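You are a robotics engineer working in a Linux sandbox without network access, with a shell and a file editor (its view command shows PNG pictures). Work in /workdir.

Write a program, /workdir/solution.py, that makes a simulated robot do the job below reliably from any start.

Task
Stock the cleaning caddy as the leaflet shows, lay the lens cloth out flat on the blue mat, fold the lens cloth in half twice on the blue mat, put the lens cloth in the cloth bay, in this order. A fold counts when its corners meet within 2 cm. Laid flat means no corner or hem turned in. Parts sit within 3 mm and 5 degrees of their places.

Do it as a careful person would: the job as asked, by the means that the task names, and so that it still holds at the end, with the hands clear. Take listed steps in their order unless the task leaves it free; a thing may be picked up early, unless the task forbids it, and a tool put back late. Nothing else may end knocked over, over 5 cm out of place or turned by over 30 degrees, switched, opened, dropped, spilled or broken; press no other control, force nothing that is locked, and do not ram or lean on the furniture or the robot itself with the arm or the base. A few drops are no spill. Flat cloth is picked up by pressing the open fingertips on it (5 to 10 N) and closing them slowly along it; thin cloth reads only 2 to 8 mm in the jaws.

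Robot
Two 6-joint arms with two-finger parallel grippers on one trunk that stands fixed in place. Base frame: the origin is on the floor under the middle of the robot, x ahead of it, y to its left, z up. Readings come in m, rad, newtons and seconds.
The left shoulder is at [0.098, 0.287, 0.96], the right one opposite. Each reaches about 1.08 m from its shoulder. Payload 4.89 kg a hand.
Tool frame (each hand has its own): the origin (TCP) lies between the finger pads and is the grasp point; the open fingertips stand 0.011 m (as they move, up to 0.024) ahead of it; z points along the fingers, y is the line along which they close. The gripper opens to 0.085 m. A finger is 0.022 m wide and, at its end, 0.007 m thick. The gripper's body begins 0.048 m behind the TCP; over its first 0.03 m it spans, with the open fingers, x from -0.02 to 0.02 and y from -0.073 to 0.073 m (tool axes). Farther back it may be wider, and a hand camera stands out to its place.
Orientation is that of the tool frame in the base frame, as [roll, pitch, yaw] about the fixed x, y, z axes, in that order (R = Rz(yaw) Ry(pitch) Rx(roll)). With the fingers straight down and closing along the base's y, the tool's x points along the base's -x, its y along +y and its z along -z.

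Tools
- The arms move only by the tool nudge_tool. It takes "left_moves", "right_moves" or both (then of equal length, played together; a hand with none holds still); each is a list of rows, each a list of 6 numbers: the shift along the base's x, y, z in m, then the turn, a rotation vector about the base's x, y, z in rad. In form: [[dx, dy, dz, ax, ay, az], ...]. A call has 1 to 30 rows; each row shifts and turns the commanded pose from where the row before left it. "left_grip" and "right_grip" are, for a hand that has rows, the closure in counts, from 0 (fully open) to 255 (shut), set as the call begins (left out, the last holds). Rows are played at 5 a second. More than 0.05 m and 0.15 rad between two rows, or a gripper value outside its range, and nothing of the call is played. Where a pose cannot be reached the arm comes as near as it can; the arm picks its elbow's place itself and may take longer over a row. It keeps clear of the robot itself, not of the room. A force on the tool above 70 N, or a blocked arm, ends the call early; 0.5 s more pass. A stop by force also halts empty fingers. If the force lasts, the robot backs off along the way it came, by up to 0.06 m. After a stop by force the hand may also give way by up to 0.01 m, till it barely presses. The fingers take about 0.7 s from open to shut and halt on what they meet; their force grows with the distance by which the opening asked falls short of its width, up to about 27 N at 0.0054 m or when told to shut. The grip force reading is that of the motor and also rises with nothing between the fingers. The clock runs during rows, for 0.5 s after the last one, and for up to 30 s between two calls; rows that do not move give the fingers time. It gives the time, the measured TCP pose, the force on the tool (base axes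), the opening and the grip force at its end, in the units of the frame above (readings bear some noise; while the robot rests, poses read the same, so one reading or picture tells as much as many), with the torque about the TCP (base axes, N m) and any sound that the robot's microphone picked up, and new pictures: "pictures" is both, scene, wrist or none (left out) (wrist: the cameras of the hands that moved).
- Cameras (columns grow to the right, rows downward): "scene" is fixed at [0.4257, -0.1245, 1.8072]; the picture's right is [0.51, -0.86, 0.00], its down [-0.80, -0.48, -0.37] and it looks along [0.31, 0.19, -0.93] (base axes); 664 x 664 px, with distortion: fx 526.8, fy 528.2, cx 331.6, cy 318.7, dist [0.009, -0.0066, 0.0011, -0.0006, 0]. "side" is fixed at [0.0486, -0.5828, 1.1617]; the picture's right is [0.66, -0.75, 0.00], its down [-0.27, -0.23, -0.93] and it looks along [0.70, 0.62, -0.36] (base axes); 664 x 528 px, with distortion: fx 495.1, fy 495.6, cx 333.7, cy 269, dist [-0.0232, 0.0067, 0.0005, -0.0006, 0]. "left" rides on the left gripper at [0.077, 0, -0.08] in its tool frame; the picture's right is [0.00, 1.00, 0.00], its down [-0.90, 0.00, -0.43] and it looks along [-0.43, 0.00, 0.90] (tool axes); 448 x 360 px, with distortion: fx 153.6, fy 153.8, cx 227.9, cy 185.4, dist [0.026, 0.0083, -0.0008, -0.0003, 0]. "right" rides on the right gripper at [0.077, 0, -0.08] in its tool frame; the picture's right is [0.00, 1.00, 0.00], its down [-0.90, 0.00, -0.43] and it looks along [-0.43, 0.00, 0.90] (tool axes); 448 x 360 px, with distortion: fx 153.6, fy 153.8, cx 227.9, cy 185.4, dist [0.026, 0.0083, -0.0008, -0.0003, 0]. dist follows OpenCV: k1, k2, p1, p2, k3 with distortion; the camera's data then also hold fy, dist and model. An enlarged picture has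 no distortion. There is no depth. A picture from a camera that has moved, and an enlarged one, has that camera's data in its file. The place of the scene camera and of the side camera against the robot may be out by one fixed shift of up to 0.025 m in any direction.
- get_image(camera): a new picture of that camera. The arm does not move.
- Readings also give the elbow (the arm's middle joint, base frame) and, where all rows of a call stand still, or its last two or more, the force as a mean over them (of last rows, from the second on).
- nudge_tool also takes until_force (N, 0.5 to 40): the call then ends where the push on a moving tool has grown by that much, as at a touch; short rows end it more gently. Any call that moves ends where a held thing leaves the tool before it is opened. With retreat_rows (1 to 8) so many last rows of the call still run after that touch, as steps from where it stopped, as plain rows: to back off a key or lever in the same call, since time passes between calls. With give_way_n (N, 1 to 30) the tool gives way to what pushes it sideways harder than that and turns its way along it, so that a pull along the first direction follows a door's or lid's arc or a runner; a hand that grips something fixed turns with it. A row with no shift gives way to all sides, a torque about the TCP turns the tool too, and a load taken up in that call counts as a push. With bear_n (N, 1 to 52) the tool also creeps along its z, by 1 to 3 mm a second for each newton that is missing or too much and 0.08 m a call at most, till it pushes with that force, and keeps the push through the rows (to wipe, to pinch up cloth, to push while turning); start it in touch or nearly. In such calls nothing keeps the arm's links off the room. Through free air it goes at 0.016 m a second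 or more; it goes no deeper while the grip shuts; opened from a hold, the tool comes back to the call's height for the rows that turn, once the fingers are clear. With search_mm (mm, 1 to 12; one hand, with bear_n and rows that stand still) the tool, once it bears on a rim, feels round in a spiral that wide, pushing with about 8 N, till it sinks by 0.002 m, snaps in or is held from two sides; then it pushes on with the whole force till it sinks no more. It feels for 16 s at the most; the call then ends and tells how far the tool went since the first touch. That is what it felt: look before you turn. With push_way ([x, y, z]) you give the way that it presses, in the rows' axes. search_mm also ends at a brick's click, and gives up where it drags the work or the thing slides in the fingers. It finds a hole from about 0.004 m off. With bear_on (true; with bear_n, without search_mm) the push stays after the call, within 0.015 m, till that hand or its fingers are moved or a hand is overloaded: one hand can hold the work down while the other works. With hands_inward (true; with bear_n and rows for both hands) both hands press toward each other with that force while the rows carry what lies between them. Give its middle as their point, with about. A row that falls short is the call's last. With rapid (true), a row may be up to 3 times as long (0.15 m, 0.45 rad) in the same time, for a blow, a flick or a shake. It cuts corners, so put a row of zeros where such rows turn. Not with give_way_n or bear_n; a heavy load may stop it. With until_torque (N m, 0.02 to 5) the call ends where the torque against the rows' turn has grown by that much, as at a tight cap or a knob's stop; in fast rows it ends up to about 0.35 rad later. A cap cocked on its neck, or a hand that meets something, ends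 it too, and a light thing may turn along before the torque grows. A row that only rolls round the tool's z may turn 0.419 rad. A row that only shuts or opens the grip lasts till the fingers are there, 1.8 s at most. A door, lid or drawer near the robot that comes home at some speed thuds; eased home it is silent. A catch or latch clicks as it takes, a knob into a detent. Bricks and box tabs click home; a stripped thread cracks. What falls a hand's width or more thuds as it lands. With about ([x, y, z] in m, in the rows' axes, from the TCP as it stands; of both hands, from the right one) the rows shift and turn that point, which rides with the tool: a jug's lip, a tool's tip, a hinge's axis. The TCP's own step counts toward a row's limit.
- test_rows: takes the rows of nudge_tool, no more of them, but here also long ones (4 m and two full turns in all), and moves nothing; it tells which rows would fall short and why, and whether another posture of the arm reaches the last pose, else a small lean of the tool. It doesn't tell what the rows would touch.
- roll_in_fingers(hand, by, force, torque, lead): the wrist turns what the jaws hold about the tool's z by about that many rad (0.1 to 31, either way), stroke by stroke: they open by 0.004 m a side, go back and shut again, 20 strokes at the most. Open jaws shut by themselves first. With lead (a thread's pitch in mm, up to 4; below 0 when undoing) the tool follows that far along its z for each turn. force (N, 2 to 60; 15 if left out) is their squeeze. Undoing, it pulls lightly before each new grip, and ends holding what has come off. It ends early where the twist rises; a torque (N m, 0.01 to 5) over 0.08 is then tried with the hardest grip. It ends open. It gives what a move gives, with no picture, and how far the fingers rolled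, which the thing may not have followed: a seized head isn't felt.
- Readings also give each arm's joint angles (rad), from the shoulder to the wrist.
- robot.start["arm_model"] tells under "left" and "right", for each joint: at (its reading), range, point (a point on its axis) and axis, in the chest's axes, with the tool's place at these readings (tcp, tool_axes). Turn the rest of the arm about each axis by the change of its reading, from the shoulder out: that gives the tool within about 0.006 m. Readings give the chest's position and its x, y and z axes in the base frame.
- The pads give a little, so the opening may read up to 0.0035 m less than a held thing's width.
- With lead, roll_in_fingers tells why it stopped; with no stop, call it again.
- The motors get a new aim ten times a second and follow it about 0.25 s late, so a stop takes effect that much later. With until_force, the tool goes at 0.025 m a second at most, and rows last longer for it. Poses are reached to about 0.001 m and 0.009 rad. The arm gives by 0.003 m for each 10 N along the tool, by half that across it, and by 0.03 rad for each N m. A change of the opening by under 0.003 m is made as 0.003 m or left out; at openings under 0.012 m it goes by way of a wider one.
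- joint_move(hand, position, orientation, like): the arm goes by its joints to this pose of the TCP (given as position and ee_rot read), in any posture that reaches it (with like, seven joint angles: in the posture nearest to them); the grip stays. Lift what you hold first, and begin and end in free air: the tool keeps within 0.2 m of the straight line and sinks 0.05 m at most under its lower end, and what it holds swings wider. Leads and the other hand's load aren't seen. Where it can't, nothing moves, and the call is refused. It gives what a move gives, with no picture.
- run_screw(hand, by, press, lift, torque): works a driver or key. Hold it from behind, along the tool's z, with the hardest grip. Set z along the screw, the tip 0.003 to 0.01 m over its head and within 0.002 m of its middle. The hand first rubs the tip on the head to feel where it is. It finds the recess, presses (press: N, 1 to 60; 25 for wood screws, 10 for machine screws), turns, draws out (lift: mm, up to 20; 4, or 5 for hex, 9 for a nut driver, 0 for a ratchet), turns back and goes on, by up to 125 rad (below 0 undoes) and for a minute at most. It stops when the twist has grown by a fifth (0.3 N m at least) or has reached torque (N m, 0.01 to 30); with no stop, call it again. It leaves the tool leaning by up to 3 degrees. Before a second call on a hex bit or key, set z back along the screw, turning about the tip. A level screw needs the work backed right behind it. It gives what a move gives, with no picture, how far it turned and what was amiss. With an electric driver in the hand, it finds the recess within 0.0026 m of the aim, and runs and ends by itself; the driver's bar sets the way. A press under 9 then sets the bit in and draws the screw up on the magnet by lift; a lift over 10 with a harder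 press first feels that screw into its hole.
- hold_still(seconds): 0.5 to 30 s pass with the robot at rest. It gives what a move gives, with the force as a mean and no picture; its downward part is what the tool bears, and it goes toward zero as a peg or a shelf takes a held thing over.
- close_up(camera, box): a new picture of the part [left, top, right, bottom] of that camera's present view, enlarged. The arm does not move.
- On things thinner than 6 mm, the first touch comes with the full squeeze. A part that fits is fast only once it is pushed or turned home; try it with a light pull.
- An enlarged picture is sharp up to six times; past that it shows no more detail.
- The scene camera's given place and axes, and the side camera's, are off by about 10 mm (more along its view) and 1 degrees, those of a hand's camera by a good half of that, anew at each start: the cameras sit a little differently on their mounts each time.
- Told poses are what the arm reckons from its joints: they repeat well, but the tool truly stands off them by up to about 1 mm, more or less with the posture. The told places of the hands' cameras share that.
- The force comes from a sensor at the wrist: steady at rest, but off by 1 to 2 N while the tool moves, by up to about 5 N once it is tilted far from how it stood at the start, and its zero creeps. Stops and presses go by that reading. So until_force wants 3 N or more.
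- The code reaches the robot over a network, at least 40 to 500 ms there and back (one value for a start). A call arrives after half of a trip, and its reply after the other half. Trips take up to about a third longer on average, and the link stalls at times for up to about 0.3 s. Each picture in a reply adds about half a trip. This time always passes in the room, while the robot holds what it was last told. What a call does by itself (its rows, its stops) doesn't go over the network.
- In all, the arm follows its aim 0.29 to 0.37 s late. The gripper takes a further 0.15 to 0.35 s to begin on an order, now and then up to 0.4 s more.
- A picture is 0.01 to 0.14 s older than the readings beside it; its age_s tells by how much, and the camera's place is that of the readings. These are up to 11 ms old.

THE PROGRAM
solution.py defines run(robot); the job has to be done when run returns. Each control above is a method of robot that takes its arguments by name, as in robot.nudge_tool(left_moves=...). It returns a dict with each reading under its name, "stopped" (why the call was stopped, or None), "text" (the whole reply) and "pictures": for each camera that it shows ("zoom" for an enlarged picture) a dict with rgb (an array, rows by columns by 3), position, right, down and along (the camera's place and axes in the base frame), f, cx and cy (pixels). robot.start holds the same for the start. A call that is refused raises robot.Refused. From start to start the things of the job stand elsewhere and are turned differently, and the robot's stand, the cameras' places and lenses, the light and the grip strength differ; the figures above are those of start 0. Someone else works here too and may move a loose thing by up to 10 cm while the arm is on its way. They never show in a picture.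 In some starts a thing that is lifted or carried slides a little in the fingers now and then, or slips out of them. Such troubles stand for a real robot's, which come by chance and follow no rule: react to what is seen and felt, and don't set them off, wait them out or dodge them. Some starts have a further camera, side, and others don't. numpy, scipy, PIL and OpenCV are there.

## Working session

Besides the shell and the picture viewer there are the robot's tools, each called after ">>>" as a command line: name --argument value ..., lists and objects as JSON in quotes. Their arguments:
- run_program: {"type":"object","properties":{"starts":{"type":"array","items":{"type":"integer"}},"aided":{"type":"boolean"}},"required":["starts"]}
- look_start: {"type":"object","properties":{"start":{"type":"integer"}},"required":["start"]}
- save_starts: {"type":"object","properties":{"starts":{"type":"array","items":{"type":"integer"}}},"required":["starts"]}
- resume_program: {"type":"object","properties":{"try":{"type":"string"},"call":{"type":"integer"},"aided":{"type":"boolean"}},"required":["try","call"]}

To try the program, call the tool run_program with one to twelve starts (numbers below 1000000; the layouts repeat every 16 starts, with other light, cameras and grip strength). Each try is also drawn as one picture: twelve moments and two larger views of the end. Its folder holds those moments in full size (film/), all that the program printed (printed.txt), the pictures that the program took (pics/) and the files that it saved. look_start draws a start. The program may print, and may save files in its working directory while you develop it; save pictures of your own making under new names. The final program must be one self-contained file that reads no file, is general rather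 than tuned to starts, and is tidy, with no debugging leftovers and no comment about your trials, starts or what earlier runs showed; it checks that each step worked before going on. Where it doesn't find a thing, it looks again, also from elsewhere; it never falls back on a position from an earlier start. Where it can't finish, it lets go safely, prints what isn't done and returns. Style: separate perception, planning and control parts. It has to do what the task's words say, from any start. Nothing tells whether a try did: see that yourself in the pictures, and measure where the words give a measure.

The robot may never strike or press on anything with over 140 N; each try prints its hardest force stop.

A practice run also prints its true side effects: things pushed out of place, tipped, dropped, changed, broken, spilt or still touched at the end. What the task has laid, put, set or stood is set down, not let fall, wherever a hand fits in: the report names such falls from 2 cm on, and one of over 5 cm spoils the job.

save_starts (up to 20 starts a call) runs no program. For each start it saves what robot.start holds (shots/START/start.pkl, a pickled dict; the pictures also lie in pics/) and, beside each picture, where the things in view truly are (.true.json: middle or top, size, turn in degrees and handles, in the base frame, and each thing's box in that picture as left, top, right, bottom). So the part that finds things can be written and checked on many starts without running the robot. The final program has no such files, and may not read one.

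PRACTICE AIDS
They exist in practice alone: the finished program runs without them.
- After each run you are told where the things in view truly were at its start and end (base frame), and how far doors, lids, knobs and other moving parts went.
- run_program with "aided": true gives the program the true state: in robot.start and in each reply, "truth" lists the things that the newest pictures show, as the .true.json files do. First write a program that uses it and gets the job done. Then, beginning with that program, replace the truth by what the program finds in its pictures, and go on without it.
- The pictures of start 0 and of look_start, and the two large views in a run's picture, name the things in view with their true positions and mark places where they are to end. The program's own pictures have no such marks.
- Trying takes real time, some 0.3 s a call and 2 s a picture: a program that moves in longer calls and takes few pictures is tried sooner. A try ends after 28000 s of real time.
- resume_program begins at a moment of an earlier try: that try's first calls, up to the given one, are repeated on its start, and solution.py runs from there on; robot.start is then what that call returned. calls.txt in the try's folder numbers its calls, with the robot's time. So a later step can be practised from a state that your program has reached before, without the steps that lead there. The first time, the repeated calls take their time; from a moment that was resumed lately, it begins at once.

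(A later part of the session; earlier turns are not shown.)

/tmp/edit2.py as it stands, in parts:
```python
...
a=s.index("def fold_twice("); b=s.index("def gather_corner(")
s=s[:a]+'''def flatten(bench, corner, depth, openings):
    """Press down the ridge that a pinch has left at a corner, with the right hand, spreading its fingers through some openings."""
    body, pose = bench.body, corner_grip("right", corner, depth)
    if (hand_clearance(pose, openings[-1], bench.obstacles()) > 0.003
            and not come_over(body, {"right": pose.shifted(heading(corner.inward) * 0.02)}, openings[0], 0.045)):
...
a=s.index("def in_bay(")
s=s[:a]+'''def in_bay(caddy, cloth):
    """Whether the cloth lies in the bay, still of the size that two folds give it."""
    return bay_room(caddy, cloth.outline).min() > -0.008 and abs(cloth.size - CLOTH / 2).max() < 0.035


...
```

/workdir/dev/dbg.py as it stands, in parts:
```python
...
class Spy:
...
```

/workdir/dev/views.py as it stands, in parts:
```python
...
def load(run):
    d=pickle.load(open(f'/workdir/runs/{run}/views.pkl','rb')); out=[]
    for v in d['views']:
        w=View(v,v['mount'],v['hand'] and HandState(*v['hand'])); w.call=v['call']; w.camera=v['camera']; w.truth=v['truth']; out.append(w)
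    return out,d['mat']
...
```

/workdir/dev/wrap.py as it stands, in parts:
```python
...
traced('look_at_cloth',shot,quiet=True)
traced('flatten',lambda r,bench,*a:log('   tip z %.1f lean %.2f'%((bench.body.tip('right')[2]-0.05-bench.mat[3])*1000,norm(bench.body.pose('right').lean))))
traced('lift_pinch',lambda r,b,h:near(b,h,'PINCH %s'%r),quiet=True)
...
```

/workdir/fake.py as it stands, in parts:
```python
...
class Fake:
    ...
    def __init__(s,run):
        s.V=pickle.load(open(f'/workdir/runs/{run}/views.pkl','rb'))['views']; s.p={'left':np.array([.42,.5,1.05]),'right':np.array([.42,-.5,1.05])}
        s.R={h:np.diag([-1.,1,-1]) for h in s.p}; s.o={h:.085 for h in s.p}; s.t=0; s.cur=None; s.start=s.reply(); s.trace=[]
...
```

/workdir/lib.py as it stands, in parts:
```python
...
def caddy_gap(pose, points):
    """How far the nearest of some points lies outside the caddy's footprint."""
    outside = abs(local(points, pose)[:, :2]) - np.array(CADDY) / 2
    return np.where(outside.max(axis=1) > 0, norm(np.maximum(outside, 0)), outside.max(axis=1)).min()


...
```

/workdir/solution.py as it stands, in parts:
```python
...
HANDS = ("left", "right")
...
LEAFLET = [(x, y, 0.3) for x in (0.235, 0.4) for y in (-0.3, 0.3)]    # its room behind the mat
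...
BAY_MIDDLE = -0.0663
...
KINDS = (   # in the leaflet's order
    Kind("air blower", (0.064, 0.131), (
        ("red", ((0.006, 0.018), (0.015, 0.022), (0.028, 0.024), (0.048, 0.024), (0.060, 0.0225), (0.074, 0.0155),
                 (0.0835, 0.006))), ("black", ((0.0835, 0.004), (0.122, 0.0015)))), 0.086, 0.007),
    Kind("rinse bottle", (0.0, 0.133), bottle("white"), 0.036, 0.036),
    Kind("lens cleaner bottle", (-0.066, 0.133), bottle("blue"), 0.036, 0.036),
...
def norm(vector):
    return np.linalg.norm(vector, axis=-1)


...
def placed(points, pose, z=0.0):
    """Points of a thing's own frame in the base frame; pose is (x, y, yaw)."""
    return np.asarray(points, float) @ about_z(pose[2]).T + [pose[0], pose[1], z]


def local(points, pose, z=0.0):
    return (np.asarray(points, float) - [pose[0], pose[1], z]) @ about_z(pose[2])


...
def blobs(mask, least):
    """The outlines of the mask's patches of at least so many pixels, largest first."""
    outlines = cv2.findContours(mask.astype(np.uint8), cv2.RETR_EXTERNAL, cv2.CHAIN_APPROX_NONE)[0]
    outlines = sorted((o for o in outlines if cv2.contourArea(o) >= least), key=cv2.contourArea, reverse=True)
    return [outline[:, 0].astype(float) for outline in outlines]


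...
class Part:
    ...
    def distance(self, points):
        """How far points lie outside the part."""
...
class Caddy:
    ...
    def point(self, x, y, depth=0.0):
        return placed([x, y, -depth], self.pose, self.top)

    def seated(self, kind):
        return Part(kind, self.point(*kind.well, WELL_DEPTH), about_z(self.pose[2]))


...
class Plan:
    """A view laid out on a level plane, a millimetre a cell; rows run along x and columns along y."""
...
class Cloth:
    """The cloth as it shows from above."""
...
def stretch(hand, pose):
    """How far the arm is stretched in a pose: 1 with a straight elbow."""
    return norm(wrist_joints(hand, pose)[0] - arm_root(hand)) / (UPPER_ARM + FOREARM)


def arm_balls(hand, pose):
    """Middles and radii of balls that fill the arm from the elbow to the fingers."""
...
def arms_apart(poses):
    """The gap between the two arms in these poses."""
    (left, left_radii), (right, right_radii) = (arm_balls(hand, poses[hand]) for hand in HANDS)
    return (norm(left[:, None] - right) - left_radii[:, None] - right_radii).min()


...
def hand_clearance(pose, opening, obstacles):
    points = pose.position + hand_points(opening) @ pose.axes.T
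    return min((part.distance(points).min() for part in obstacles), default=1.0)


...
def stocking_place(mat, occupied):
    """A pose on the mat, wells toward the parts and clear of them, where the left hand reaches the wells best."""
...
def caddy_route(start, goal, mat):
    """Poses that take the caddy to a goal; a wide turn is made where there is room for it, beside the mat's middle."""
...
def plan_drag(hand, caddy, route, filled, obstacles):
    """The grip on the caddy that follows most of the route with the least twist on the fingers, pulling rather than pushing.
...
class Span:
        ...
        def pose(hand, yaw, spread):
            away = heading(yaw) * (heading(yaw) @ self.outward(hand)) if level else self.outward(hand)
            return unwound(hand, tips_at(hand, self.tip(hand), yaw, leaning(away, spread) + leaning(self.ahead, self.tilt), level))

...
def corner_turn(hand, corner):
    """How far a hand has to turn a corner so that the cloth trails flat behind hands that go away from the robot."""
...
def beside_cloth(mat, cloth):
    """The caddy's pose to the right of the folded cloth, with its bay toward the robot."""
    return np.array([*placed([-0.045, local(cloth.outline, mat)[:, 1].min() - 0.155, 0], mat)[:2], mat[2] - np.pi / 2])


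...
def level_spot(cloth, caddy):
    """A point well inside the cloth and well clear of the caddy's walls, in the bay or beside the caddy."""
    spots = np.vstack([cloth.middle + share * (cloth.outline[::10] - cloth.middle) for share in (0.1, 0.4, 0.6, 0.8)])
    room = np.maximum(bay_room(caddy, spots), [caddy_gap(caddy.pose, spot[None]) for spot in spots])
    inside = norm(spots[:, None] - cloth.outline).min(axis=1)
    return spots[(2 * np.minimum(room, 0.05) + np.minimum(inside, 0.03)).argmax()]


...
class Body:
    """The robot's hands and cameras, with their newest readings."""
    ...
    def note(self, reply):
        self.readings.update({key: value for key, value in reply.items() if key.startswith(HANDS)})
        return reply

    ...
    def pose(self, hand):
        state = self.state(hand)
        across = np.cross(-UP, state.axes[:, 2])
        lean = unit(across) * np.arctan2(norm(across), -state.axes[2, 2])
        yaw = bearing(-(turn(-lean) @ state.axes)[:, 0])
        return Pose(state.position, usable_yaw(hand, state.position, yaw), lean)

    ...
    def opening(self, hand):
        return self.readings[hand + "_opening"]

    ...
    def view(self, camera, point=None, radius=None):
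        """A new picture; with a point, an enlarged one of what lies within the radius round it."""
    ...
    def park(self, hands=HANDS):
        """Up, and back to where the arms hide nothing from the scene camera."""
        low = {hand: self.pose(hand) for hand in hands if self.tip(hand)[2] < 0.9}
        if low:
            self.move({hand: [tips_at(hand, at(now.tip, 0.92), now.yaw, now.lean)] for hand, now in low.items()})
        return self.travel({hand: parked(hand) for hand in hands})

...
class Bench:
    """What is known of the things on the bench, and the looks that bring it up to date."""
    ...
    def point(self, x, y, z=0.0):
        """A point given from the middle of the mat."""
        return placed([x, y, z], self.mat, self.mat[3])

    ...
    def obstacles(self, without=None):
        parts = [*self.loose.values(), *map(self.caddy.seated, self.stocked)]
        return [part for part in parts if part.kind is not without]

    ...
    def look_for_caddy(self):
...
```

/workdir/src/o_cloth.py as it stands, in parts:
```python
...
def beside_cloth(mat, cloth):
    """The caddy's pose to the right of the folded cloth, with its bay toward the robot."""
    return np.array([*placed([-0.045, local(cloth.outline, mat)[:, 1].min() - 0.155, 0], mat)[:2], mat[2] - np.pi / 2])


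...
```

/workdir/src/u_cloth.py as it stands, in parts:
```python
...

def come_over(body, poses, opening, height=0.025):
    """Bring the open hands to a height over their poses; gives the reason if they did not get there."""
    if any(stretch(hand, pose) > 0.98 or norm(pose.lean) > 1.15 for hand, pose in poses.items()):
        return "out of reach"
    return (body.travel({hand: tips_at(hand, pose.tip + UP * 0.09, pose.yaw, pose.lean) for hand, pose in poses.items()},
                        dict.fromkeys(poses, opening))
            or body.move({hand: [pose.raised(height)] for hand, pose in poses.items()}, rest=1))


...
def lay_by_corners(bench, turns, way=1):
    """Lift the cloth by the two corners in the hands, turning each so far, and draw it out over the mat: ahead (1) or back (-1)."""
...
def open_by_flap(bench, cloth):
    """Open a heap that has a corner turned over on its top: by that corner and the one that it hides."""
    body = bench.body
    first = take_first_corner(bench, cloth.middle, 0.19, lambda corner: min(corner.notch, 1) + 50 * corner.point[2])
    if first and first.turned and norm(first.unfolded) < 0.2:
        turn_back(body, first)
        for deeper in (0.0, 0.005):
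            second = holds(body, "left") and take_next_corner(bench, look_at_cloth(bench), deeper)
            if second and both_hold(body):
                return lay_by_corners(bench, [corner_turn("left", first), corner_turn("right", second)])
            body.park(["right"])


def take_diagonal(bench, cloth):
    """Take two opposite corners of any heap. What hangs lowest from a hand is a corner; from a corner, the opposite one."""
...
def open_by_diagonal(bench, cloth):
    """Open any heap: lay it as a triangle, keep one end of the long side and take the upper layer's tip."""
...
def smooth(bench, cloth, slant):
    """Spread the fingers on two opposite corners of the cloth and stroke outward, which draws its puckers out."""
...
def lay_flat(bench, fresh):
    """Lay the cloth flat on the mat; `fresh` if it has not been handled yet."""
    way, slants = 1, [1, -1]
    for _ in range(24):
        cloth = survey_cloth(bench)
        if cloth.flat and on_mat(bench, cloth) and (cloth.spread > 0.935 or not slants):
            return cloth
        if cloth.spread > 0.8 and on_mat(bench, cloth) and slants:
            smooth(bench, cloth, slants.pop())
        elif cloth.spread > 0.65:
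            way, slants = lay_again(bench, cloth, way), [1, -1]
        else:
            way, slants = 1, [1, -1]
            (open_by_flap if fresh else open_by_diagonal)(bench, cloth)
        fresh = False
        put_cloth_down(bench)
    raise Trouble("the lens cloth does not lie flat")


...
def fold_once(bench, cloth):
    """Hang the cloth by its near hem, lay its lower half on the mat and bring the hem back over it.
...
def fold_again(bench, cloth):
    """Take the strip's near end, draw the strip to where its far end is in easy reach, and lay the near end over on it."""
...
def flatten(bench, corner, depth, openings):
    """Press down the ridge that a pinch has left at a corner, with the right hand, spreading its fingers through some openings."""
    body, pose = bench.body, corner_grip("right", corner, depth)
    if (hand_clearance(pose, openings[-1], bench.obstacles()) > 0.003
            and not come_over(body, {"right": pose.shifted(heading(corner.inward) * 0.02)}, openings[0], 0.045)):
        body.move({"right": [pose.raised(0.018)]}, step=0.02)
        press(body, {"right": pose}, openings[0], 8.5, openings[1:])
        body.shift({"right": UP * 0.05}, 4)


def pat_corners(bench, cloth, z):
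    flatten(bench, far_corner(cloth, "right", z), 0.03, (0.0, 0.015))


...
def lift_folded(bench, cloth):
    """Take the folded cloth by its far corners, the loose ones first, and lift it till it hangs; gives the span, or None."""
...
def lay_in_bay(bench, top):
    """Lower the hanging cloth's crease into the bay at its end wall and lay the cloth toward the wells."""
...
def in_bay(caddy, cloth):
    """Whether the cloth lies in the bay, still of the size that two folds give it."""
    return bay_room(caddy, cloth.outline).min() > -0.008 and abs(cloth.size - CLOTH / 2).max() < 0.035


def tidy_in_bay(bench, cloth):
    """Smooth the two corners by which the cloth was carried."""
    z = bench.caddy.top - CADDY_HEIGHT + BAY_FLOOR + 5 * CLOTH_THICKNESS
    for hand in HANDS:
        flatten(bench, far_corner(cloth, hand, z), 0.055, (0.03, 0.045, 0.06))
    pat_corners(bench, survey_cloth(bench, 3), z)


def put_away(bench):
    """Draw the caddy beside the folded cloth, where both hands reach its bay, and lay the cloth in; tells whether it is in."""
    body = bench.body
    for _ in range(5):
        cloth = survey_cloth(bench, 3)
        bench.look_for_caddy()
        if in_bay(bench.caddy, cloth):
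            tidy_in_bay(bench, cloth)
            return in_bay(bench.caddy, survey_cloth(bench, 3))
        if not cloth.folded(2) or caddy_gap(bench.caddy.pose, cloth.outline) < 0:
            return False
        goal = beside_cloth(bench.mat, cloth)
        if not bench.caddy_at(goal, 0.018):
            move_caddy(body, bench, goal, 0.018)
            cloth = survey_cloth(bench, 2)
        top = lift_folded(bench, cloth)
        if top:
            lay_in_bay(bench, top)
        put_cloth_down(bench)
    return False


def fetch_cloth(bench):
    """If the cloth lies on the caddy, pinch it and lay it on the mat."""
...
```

```bash
cd /workdir && python3 - <<'EOF'
s=open('src/u_cloth.py').read()
def rep(a,b):
    global s
    assert s.count(a)==1,a
    s=s.replace(a,b)
rep('''    """Open a heap that has a corner turned over on its top: by that corner and the one that it hides."""''',
'''    """Open a heap by the corner that is turned over on its top and the one that this hides; tells whether it got a grip."""''')
rep('''                return lay_by_corners(bench, [corner_turn("left", first), corner_turn("right", second)])
            body.park(["right"])
''','''                lay_by_corners(bench, [corner_turn("left", first), corner_turn("right", second)])
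                break
            body.park(["right"])
    return bool(first)
''')
rep('''    way, slants = 1, [1, -1]
    for _ in range(24):''','''    way, slants, flap_tries = 1, [1, -1], 2 * fresh
    for _ in range(24):''')
rep('''            way, slants = 1, [1, -1]
            (open_by_flap if fresh else open_by_diagonal)(bench, cloth)
        fresh = False
''','''            way, slants = 1, [1, -1]
            if flap_tries:
                flap_tries = 0 if open_by_flap(bench, cloth) else flap_tries - 1
            else:
                open_by_diagonal(bench, cloth)
''')
open('src/u_cloth.py','w').write(s)
EOF
./build.sh dev/dbg.py dev/cz.py dev/wrap.py
cat > /tmp/dry6.py <<'EOF'
import sys,os; sys.path.insert(0,'/workdir'); os.chdir('/tmp/dry_start1')
from fake import *
exec(open('/workdir/solution.py').read())
R=sys.argv[1]; f=Fake(R); S=[v for v in f.V if v['camera']=='scene']; f.cur=S[-1]
b=Body(Spy(f)); bench=Bench(b); bench.mat=pickle.load(open(f'/workdir/runs/{R}/views.pkl','rb'))['mat']; b.mounts['scene'][:]=S[-1]['mount']
bench.edge=-0.2203; b.view('scene'); bench.look_for_caddy(); print(bench.mat,bench.caddy.pose)
def synth(pts):
    pts=np.array(pts,float); P=Plan.__new__(Plan); P.origin=np.array([0.4,-0.6,0.745]); P.rgb=np.zeros((900,1400,3))
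    c=((pts-P.origin[:2])*1000).astype(np.int32); m=cv2.fillPoly(np.zeros((900,1400),np.uint8),[c[:,::-1].copy()],1)
    return Cloth(P,blobs(m>0,100)[0][:,::-1])
def rect(x0,x1,y0,y1): return synth([(x0,y0),(x1,y0),(x1,y1),(x0,y1)])
Q=[]; CUR=[None]
def look_at_cloth(bench,layers=1):
    CUR[0]=Q.pop(0) if Q else CUR[0]; return CUR[0]
def find_cloth(v,z): return CUR[0]
Cloth.unmoved=lambda *a:True; cloth_share=lambda *a:0
Bench.look_for_caddy=lambda s:0
_n=f.nudge_tool; W=[9,0,9,9]
def nt(**k):
    r=_n(**k); b.note(r); P={h:b.pose(h) for h in HANDS}; W[0]=min(W[0],arms_apart(P)); W[1]=max(W[1],*[stretch(h,P[h]) for h in P])
    for i,h in enumerate(HANDS):
        balls,rad=arm_balls(h,P[h])
        W[2+i]=min(W[2+i],hand_clearance(P[h],b.opening(h),bench.obstacles()),*[(o.distance(balls[:24])-rad[:24]).min() for o in bench.obstacles()])
    return r
f.nudge_tool=nt
def rep(tag,v=0):
    if v:
        for p,R_ in f.trace: print('  ',np.round(p['left'],3),np.round(p['right'],3),np.round(R_['left'][:,2],2),np.round(R_['right'][:,2],2))
    print(tag,'t %.0f apart %.3f stretch %.3f clear %.3f %.3f'%(f.t,*W)); W[:]=9,0,9,9; f.trace.clear(); f.t=0
log=lambda *a: builtins.print(*a) if any(k in str(a[0]) for k in ('tip z','failed','come_over','clearance')) else None
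bench.stocked=list(KINDS)
for M in ((0.868,-0.125),(0.818,0.025)):
  bench.mat[:2]=M; mx,my=M; bench.caddy.pose[:]=(mx-0.04,my-0.38,-np.pi/2)
  for sl in (1,-1):
    flat=rect(mx-.155,mx+.14,my-.145,my+.145); CUR[0]=flat; b.park()
    smooth(bench,flat,sl); b.park(); rep('smooth')
  y0=my+np.clip(-my,-.08,.08)-0.055
  fold_once(bench,flat); b.park(); rep('F1')
  strip=rect(mx-0.24,mx+0.06,y0-0.022,y0+0.13); CUR[0]=strip
  pat_corners(bench,strip,bench.mat[3]+0.0075); b.park(); rep('pat1')
  fold_again(bench,strip); b.park(); rep('F2')
  pk=rect(mx-0.155,mx+0.0,y0-0.022,y0+0.13); CUR[0]=pk
  pat_corners(bench,pk,bench.mat[3]+0.0125); b.park(); rep('pat2')
  goal=beside_cloth(bench.mat,pk); print(goal)
  for start,g in ((bench.caddy.pose.copy(),goal),(np.array([mx-0.07,my-0.05,0.1]),bench.caddy.pose.copy())):
    cd=replace(bench.caddy,pose=start)
    for i in range(4):
        pl=plan_drag('right',cd,caddy_route(cd.pose,g,bench.mat),bench.stocked,[cd.seated(k) for k in KINDS]); route=caddy_route(cd.pose,g,bench.mat)
        print('  drag',len(pl[0])-1,'of',len(route),local(pl[0][0].tip,cd.pose).round(3),'lean %.2f'%norm(pl[0][0].lean),'yaw %.2f..%.2f'%(pl[0][0].yaw,pl[0][-1].yaw))
        if len(pl[0])>len(route): break
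        cd=replace(cd,pose=route[len(pl[0])-2])
  bench.caddy.pose[:]=goal
  top=lift_folded(bench,pk); rep('lift'); lay_in_bay(bench,top); rep('bay'); b.park()
  cx,cy=bench.caddy.point(0,BAY_MIDDLE)[:2]; inb=rect(cx-0.07,cx+0.085,cy-0.078,cy+0.078); CUR[0]=inb
  print(in_bay(bench.caddy,inb)); tidy_in_bay(bench,inb); rep('tidy',M[1]>0)
  print(level_spot(inb,bench.caddy)-[cx,cy,0]); Q[:]=[inb,flat.__class__ and rect(mx-.1,mx+.1,my+.1,my+.2)]; fetch_cloth(bench); rep('fetch')
print(stocking_place(bench.mat,placed(LEAFLET,bench.mat)))
EOF
python3 /tmp/dry6.py 041_start2
```

```text
[ 0.8687 -0.0745 -0.0023  0.7419] [ 0.824  -0.4606  0.1374]
smooth t 35 apart 0.143 stretch 0.974 clear 0.336 0.163
smooth t 24 apart 0.091 stretch 0.976 clear 0.379 0.122
F1 t 46 apart 0.006 stretch 0.974 clear 0.310 0.152
   tip z 11.5 lean 0.04
pat1 t 19 apart 0.581 stretch 0.981 clear 0.999 0.203
F2 t 28 apart 0.008 stretch 1.003 clear 0.408 0.193
   tip z 16.5 lean 0.00
pat2 t 19 apart 0.566 stretch 0.950 clear 0.999 0.219
[ 0.8227 -0.2772 -1.573 ]
  drag 8 of 8 [-0.098 -0.015  0.754] lean 0.00 yaw 0.00..-0.00
  drag 27 of 27 [ 0.    -0.163  0.754] lean 0.00 yaw 0.10..-1.57
   clearance -0.000
   clearance -0.000
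   clearance -0.000
   clearance -0.000
   clearance -0.000
   clearance -0.000
   clearance -0.000
   clearance 0.006
   clearance -0.009
   clearance -0.009
   clearance -0.009
   clearance -0.009
   clearance -0.009
   clearance -0.009
   clearance -0.009
   clearance -0.009
   clearance -0.009
   clearance -0.009
   clearance -0.009
   clearance -0.009
lift t 40 apart 0.037 stretch 0.969 clear 0.136 -0.009
bay t 9 apart 0.044 stretch 0.978 clear 0.029 0.013
True
   clearance 0.007
   clearance 0.010
   clearance 0.010
   clearance 0.010
   clearance 0.010
   clearance 0.009
   clearance 0.009
   tip z 22.4 lean 0.00
   tip z 22.4 lean 0.00
   clearance 0.009
   clearance 0.009
   clearance 0.009
   clearance 0.009
   clearance 0.009
   clearance 0.009
   clearance 0.011
   tip z 23.0 lean 0.00
tidy t 54 apart 0.050 stretch 0.969 clear 0.102 0.009
[-0.0006 -0.0087  0.745 ]
fetch t 35 apart 0.498 stretch 0.968 clear 0.813 0.069
smooth t 23 apart 0.137 stretch 0.976 clear 0.337 0.164
smooth t 23 apart 0.110 stretch 0.977 clear 0.379 0.121
F1 t 46 apart 0.012 stretch 0.974 clear 0.240 0.130
   tip z 11.5 lean 0.00
pat1 t 19 apart 0.536 stretch 0.974 clear 0.849 0.120
F2 t 27 apart 0.008 stretch 0.998 clear 0.294 0.099
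   tip z 16.5 lean 0.00
pat2 t 19 apart 0.508 stretch 0.916 clear 0.849 0.116
[ 0.7724 -0.2322 -1.573 ]
  drag 5 of 5 [-0.098 -0.015  0.754] lean 0.00 yaw -0.00..-0.00
  drag 27 of 27 [ 0.    -0.163  0.754] lean 0.00 yaw 0.10..-1.57
   clearance 0.000
   clearance 0.000
   clearance 0.000
   clearance 0.000
   clearance 0.000
   clearance 0.000
   clearance 0.000
   clearance 0.006
   clearance -0.009
   clearance -0.009
   clearance -0.009
   clearance -0.009
   clearance -0.009
   clearance -0.009
   clearance -0.009
   clearance -0.009
   clearance -0.009
   clearance -0.009
   clearance -0.009
   clearance -0.009
lift t 40 apart 0.037 stretch 0.889 clear 0.137 -0.009
bay t 9 apart 0.036 stretch 0.931 clear 0.023 0.013
True
   clearance 0.007
   clearance 0.010
   clearance 0.010
   clearance 0.010
   clearance 0.010
   clearance 0.009
   clearance 0.009
   tip z 22.4 lean 0.00
   tip z 22.4 lean 0.00
   clearance 0.009
   clearance 0.008
   clearance 0.008
   clearance 0.008
   clearance 0.009
   clearance 0.009
   clearance 0.010
   tip z 23.0 lean 0.00
   [ 0.759 -0.169  0.942] [ 0.759 -0.296  0.942] [ 0.1  -0.2  -0.98] [ 0.1   0.2  -0.98]
   [0.42 0.5  1.05] [ 0.42 -0.5   1.05] [-0.  0. -1.] [ 0. -0. -1.]
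   [0.42 0.5  1.05] [ 0.746 -0.2    0.874] [-0.  0. -1.] [ 0. -0. -1.]
   [0.42 0.5  1.05] [ 0.746 -0.2    0.829] [-0.  0. -1.] [ 0. -0. -1.]
   [0.42 0.5  1.05] [ 0.76  -0.186  0.802] [-0.  0. -1.] [ 0. -0. -1.]
   [0.42 0.5  1.05] [ 0.76  -0.186  0.787] [-0.  0. -1.] [ 0. -0. -1.]
   [0.42 0.5  1.05] [ 0.76  -0.186  0.787] [-0.  0. -1.] [ 0. -0. -1.]
   [0.42 0.5  1.05] [ 0.76  -0.186  0.787] [-0.  0. -1.] [ 0. -0. -1.]
   [0.42 0.5  1.05] [ 0.76  -0.186  0.787] [-0.  0. -1.] [ 0. -0. -1.]
   [0.42 0.5  1.05] [ 0.76  -0.186  0.787] [-0.  0. -1.] [ 0. -0. -1.]
   [0.42 0.5  1.05] [ 0.76  -0.186  0.787] [-0.  0. -1.] [ 0. -0. -1.]
   [0.42 0.5  1.05] [ 0.76  -0.186  0.837] [-0.  0. -1.] [ 0. -0. -1.]
   [0.42 0.5  1.05] [ 0.746 -0.266  0.874] [-0.  0. -1.] [ 0.  0. -1.]
   [0.42 0.5  1.05] [ 0.746 -0.266  0.829] [-0.  0. -1.] [ 0.  0. -1.]
   [0.42 0.5  1.05] [ 0.76  -0.28   0.802] [-0.  0. -1.] [ 0.  0. -1.]
   [0.42 0.5  1.05] [ 0.76  -0.28   0.787] [-0.  0. -1.] [ 0.  0. -1.]
   [0.42 0.5  1.05] [ 0.76  -0.28   0.787] [-0.  0. -1.] [ 0.  0. -1.]
   [0.42 0.5  1.05] [ 0.76  -0.28   0.787] [-0.  0. -1.] [ 0.  0. -1.]
   [0.42 0.5  1.05] [ 0.76  -0.28   0.787] [-0.  0. -1.] [ 0.  0. -1.]
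   [0.42 0.5  1.05] [ 0.76  -0.28   0.787] [-0.  0. -1.] [ 0.  0. -1.]
   [0.42 0.5  1.05] [ 0.76  -0.28   0.787] [-0.  0. -1.] [ 0.  0. -1.]
   [0.42 0.5  1.05] [ 0.76  -0.28   0.837] [-0.  0. -1.] [ 0.  0. -1.]
   [0.42 0.5  1.05] [ 0.76  -0.28   0.943] [-0.  0. -1.] [ 0.  0. -1.]
   [0.42 0.5  1.05] [ 0.42 -0.5   1.05] [-0.  0. -1.] [ 0. -0. -1.]
   [0.42 0.5  1.05] [ 0.763 -0.283  0.874] [-0.  0. -1.] [ 0.  0. -1.]
   [0.42 0.5  1.05] [ 0.763 -0.283  0.829] [-0.  0. -1.] [ 0.  0. -1.]
   [0.42 0.5  1.05] [ 0.778 -0.298  0.802] [-0.  0. -1.] [ 0.  0. -1.]
   [0.42 0.5  1.05] [ 0.778 -0.298  0.788] [-0.  0. -1.] [ 0.  0. -1.]
   [0.42 0.5  1.05] [ 0.778 -0.298  0.788] [-0.  0. -1.] [ 0.  0. -1.]
   [0.42 0.5  1.05] [ 0.778 -0.298  0.788] [-0.  0. -1.] [ 0.  0. -1.]
   [0.42 0.5  1.05] [ 0.778 -0.298  0.788] [-0.  0. -1.] [ 0.  0. -1.]
   [0.42 0.5  1.05] [ 0.778 -0.298  0.838] [-0.  0. -1.] [ 0.  0. -1.]
tidy t 54 apart 0.036 stretch 0.957 clear 0.096 0.008
[-0.0003 -0.0087  0.745 ]
fetch t 36 apart 0.375 stretch 0.975 clear 0.751 0.069
[ 0.708   0.0052 -0.0023]
```

```bash
cd /workdir && sed -n '1,/^bench.stocked=/p' /tmp/dry6.py > /tmp/dry7.py && cat >> /tmp/dry7.py <<'EOF'
log=lambda *a:0
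for M,fx in (((0.868,-0.125),-0.02),((0.818,-0.125),0.02)):
  bench.mat[:2]=M; mx,my=M; y0=my+np.clip(-my,-.08,.08)-0.055
  pk=rect(mx+fx-0.155,mx+fx,y0-0.022,y0+0.13); CUR[0]=pk
  for dx,dy,dw in ((0,0,0),(0,-0.02,0),(0,-0.04,0),(0,-0.05,0),(0.03,-0.02,0),(0.05,0,0),(0.01,-0.025,-0.2),(0.02,-0.03,-0.35)):
    bench.caddy.pose[:]=beside_cloth(bench.mat,pk)+[dx,dy,dw]; b.park(); W[:]=9,0,9,9
    top=lift_folded(bench,pk); c=W[3]; W[:]=9,0,9,9; lay_in_bay(bench,top)
    print(M,dx,dy,dw,'lift clear %.3f'%c,'bay clear %.3f %.3f apart %.3f'%(W[2],W[3],W[0]),'left lean',b.pose('left').lean.round(2),'%.2f'%norm(b.pose('left').lean),'gap %.3f'%caddy_gap(bench.caddy.pose,pk.outline))
EOF
python3 /tmp/dry7.py 041_start2; grep -H "beyond\|GAP held\|   bay" runs/051_start{79,83,80,85}/log.txt runs/050_start{68,69,70,71}/log.txt | cut -c1-190
```

```text
[ 0.8687 -0.0745 -0.0023  0.7419] [ 0.824  -0.4606  0.1374]
(0.868, -0.125) 0 0 0 lift clear -0.009 bay clear 0.030 0.013 apart 0.043 left lean [-0.28 -0.22  0.  ] 0.35 gap 0.055
(0.868, -0.125) 0 -0.02 0 lift clear -0.001 bay clear 0.031 0.013 apart 0.048 left lean [-0.3  -0.25  0.  ] 0.39 gap 0.075
(0.868, -0.125) 0 -0.04 0 lift clear 0.014 bay clear 0.035 0.013 apart 0.052 left lean [-0.35 -0.31  0.  ] 0.47 gap 0.095
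(0.868, -0.125) 0 -0.05 0 lift clear 0.023 bay clear 0.037 0.013 apart 0.055 left lean [-0.37 -0.35  0.  ] 0.51 gap 0.105
(0.868, -0.125) 0.03 -0.02 0 lift clear 0.018 bay clear 0.037 0.013 apart 0.056 left lean [-0.36 -0.35  0.  ] 0.50 gap 0.075
(0.868, -0.125) 0.05 0 0 lift clear 0.017 bay clear 0.039 0.013 apart 0.057 left lean [-0.37 -0.37  0.  ] 0.52 gap 0.055
(0.868, -0.125) 0.01 -0.025 -0.2 lift clear 0.029 bay clear 0.042 0.013 apart 0.052 left lean [-0.39 -0.33  0.  ] 0.51 gap 0.049
(0.868, -0.125) 0.02 -0.03 -0.35 lift clear 0.054 bay clear 0.048 0.013 apart 0.054 left lean [-0.46 -0.4   0.  ] 0.61 gap 0.035
(0.818, -0.125) 0 0 0 lift clear -0.004 bay clear 0.023 0.013 apart 0.036 left lean [-0.2 -0.1  0. ] 0.22 gap 0.055
(0.818, -0.125) 0 -0.02 0 lift clear 0.008 bay clear 0.024 0.013 apart 0.037 left lean [-0.21 -0.12  0.  ] 0.24 gap 0.075
(0.818, -0.125) 0 -0.04 0 lift clear 0.023 bay clear 0.027 0.013 apart 0.041 left lean [-0.25 -0.16  0.  ] 0.30 gap 0.095
(0.818, -0.125) 0 -0.05 0 lift clear 0.030 bay clear 0.028 0.013 apart 0.043 left lean [-0.26 -0.18  0.  ] 0.32 gap 0.105
(0.818, -0.125) 0.03 -0.02 0 lift clear -0.009 bay clear 0.029 0.013 apart 0.044 left lean [-0.27 -0.2   0.  ] 0.33 gap 0.075
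(0.818, -0.125) 0.05 0 0 lift clear -0.009 bay clear 0.030 0.013 apart 0.043 left lean [-0.28 -0.22  0.  ] 0.35 gap 0.055
(0.818, -0.125) 0.01 -0.025 -0.2 lift clear 0.012 bay clear 0.030 0.013 apart 0.042 left lean [-0.28 -0.16  0.  ] 0.32 gap 0.057
(0.818, -0.125) 0.02 -0.03 -0.35 lift clear 0.031 bay clear 0.037 0.013 apart 0.044 left lean [-0.35 -0.21  0.  ] 0.40 gap 0.036
runs/051_start80/log.txt:beyond [0.3842 0.0432]
runs/051_start80/log.txt:GAP held rel B: C ( -1  -6  17) D (  6 -12  22) A ( -5  -5  41) zB 10 max xy 13 xyz 42
runs/051_start80/log.txt:   bay [array([ 0.1, -2.3,  0.9]), array([0.7, 0.3, 0.8])] [-0.0556 -0.0036  0.0136]
runs/051_start80/log.txt:beyond [-0.0034 -0.0171]
runs/051_start85/log.txt:beyond [0.4589 0.0853]
```

```bash
cd /workdir && sed -i 's/\[:, 1\].min() - 0.155, 0\]/[:, 1].min() - 0.203, 0]/; s/"""The caddy.s pose to the right of the folded cloth, with its bay toward the robot."""/"""The caddy'"'"'s pose to the right of the folded cloth, with its bay toward the robot and room for a hand between them."""/' src/o_cloth.py && sed -i 's/caddy_at(goal, 0.018)/caddy_at(goal, 0.013)/; s/move_caddy(body, bench, goal, 0.018)/move_caddy(body, bench, goal, 0.013)/' src/u_cloth.py && grep -n "0.203\|0.013)" src/[ou]_cloth.py && ./build.sh dev/dbg.py dev/cz.py dev/wrap.py && python3 /tmp/dry6.py 041_start2 | grep -v "^   \[\|clearance\|tip z"
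```

```text
src/o_cloth.py:180:    return np.array([*placed([-0.045, local(cloth.outline, mat)[:, 1].min() - 0.203, 0], mat)[:2], mat[2] - np.pi / 2])
src/u_cloth.py:545:        if not bench.caddy_at(goal, 0.013):
src/u_cloth.py:546:            move_caddy(body, bench, goal, 0.013)
[ 0.8687 -0.0745 -0.0023  0.7419] [ 0.824  -0.4606  0.1374]
smooth t 35 apart 0.143 stretch 0.974 clear 0.336 0.163
smooth t 24 apart 0.091 stretch 0.976 clear 0.379 0.122
F1 t 46 apart 0.006 stretch 0.974 clear 0.310 0.152
pat1 t 19 apart 0.581 stretch 0.981 clear 0.999 0.203
F2 t 28 apart 0.008 stretch 1.003 clear 0.408 0.193
pat2 t 19 apart 0.566 stretch 0.950 clear 0.999 0.219
[ 0.8225 -0.3252 -1.573 ]
  drag 6 of 6 [-0.098 -0.015  0.754] lean 0.00 yaw 0.00..-0.00
  drag 27 of 27 [ 0.    -0.163  0.754] lean 0.00 yaw 0.10..-1.57
lift t 40 apart 0.037 stretch 0.969 clear 0.184 0.019
bay t 10 apart 0.054 stretch 0.975 clear 0.036 0.013
True
tidy t 55 apart 0.060 stretch 0.974 clear 0.105 0.009
[-0.0005 -0.0087  0.745 ]
fetch t 35 apart 0.495 stretch 0.975 clear 0.851 0.069
smooth t 23 apart 0.137 stretch 0.976 clear 0.337 0.164
smooth t 23 apart 0.110 stretch 0.977 clear 0.379 0.121
F1 t 46 apart 0.012 stretch 0.974 clear 0.240 0.130
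pat1 t 19 apart 0.536 stretch 0.974 clear 0.849 0.120
F2 t 27 apart 0.008 stretch 0.998 clear 0.294 0.099
pat2 t 19 apart 0.508 stretch 0.916 clear 0.849 0.116
[ 0.7723 -0.2802 -1.573 ]
  drag 3 of 3 [-0.098 -0.015  0.754] lean 0.00 yaw -0.00..-0.00
  drag 27 of 27 [ 0.    -0.163  0.754] lean 0.00 yaw 0.10..-1.57
lift t 40 apart 0.037 stretch 0.889 clear 0.184 0.020
bay t 10 apart 0.036 stretch 0.969 clear 0.023 0.013
True
tidy t 54 apart 0.040 stretch 0.975 clear 0.098 0.008
[-0.0002 -0.0087  0.745 ]
fetch t 36 apart 0.375 stretch 0.971 clear 0.789 0.069
[ 0.708   0.0052 -0.0023]
```

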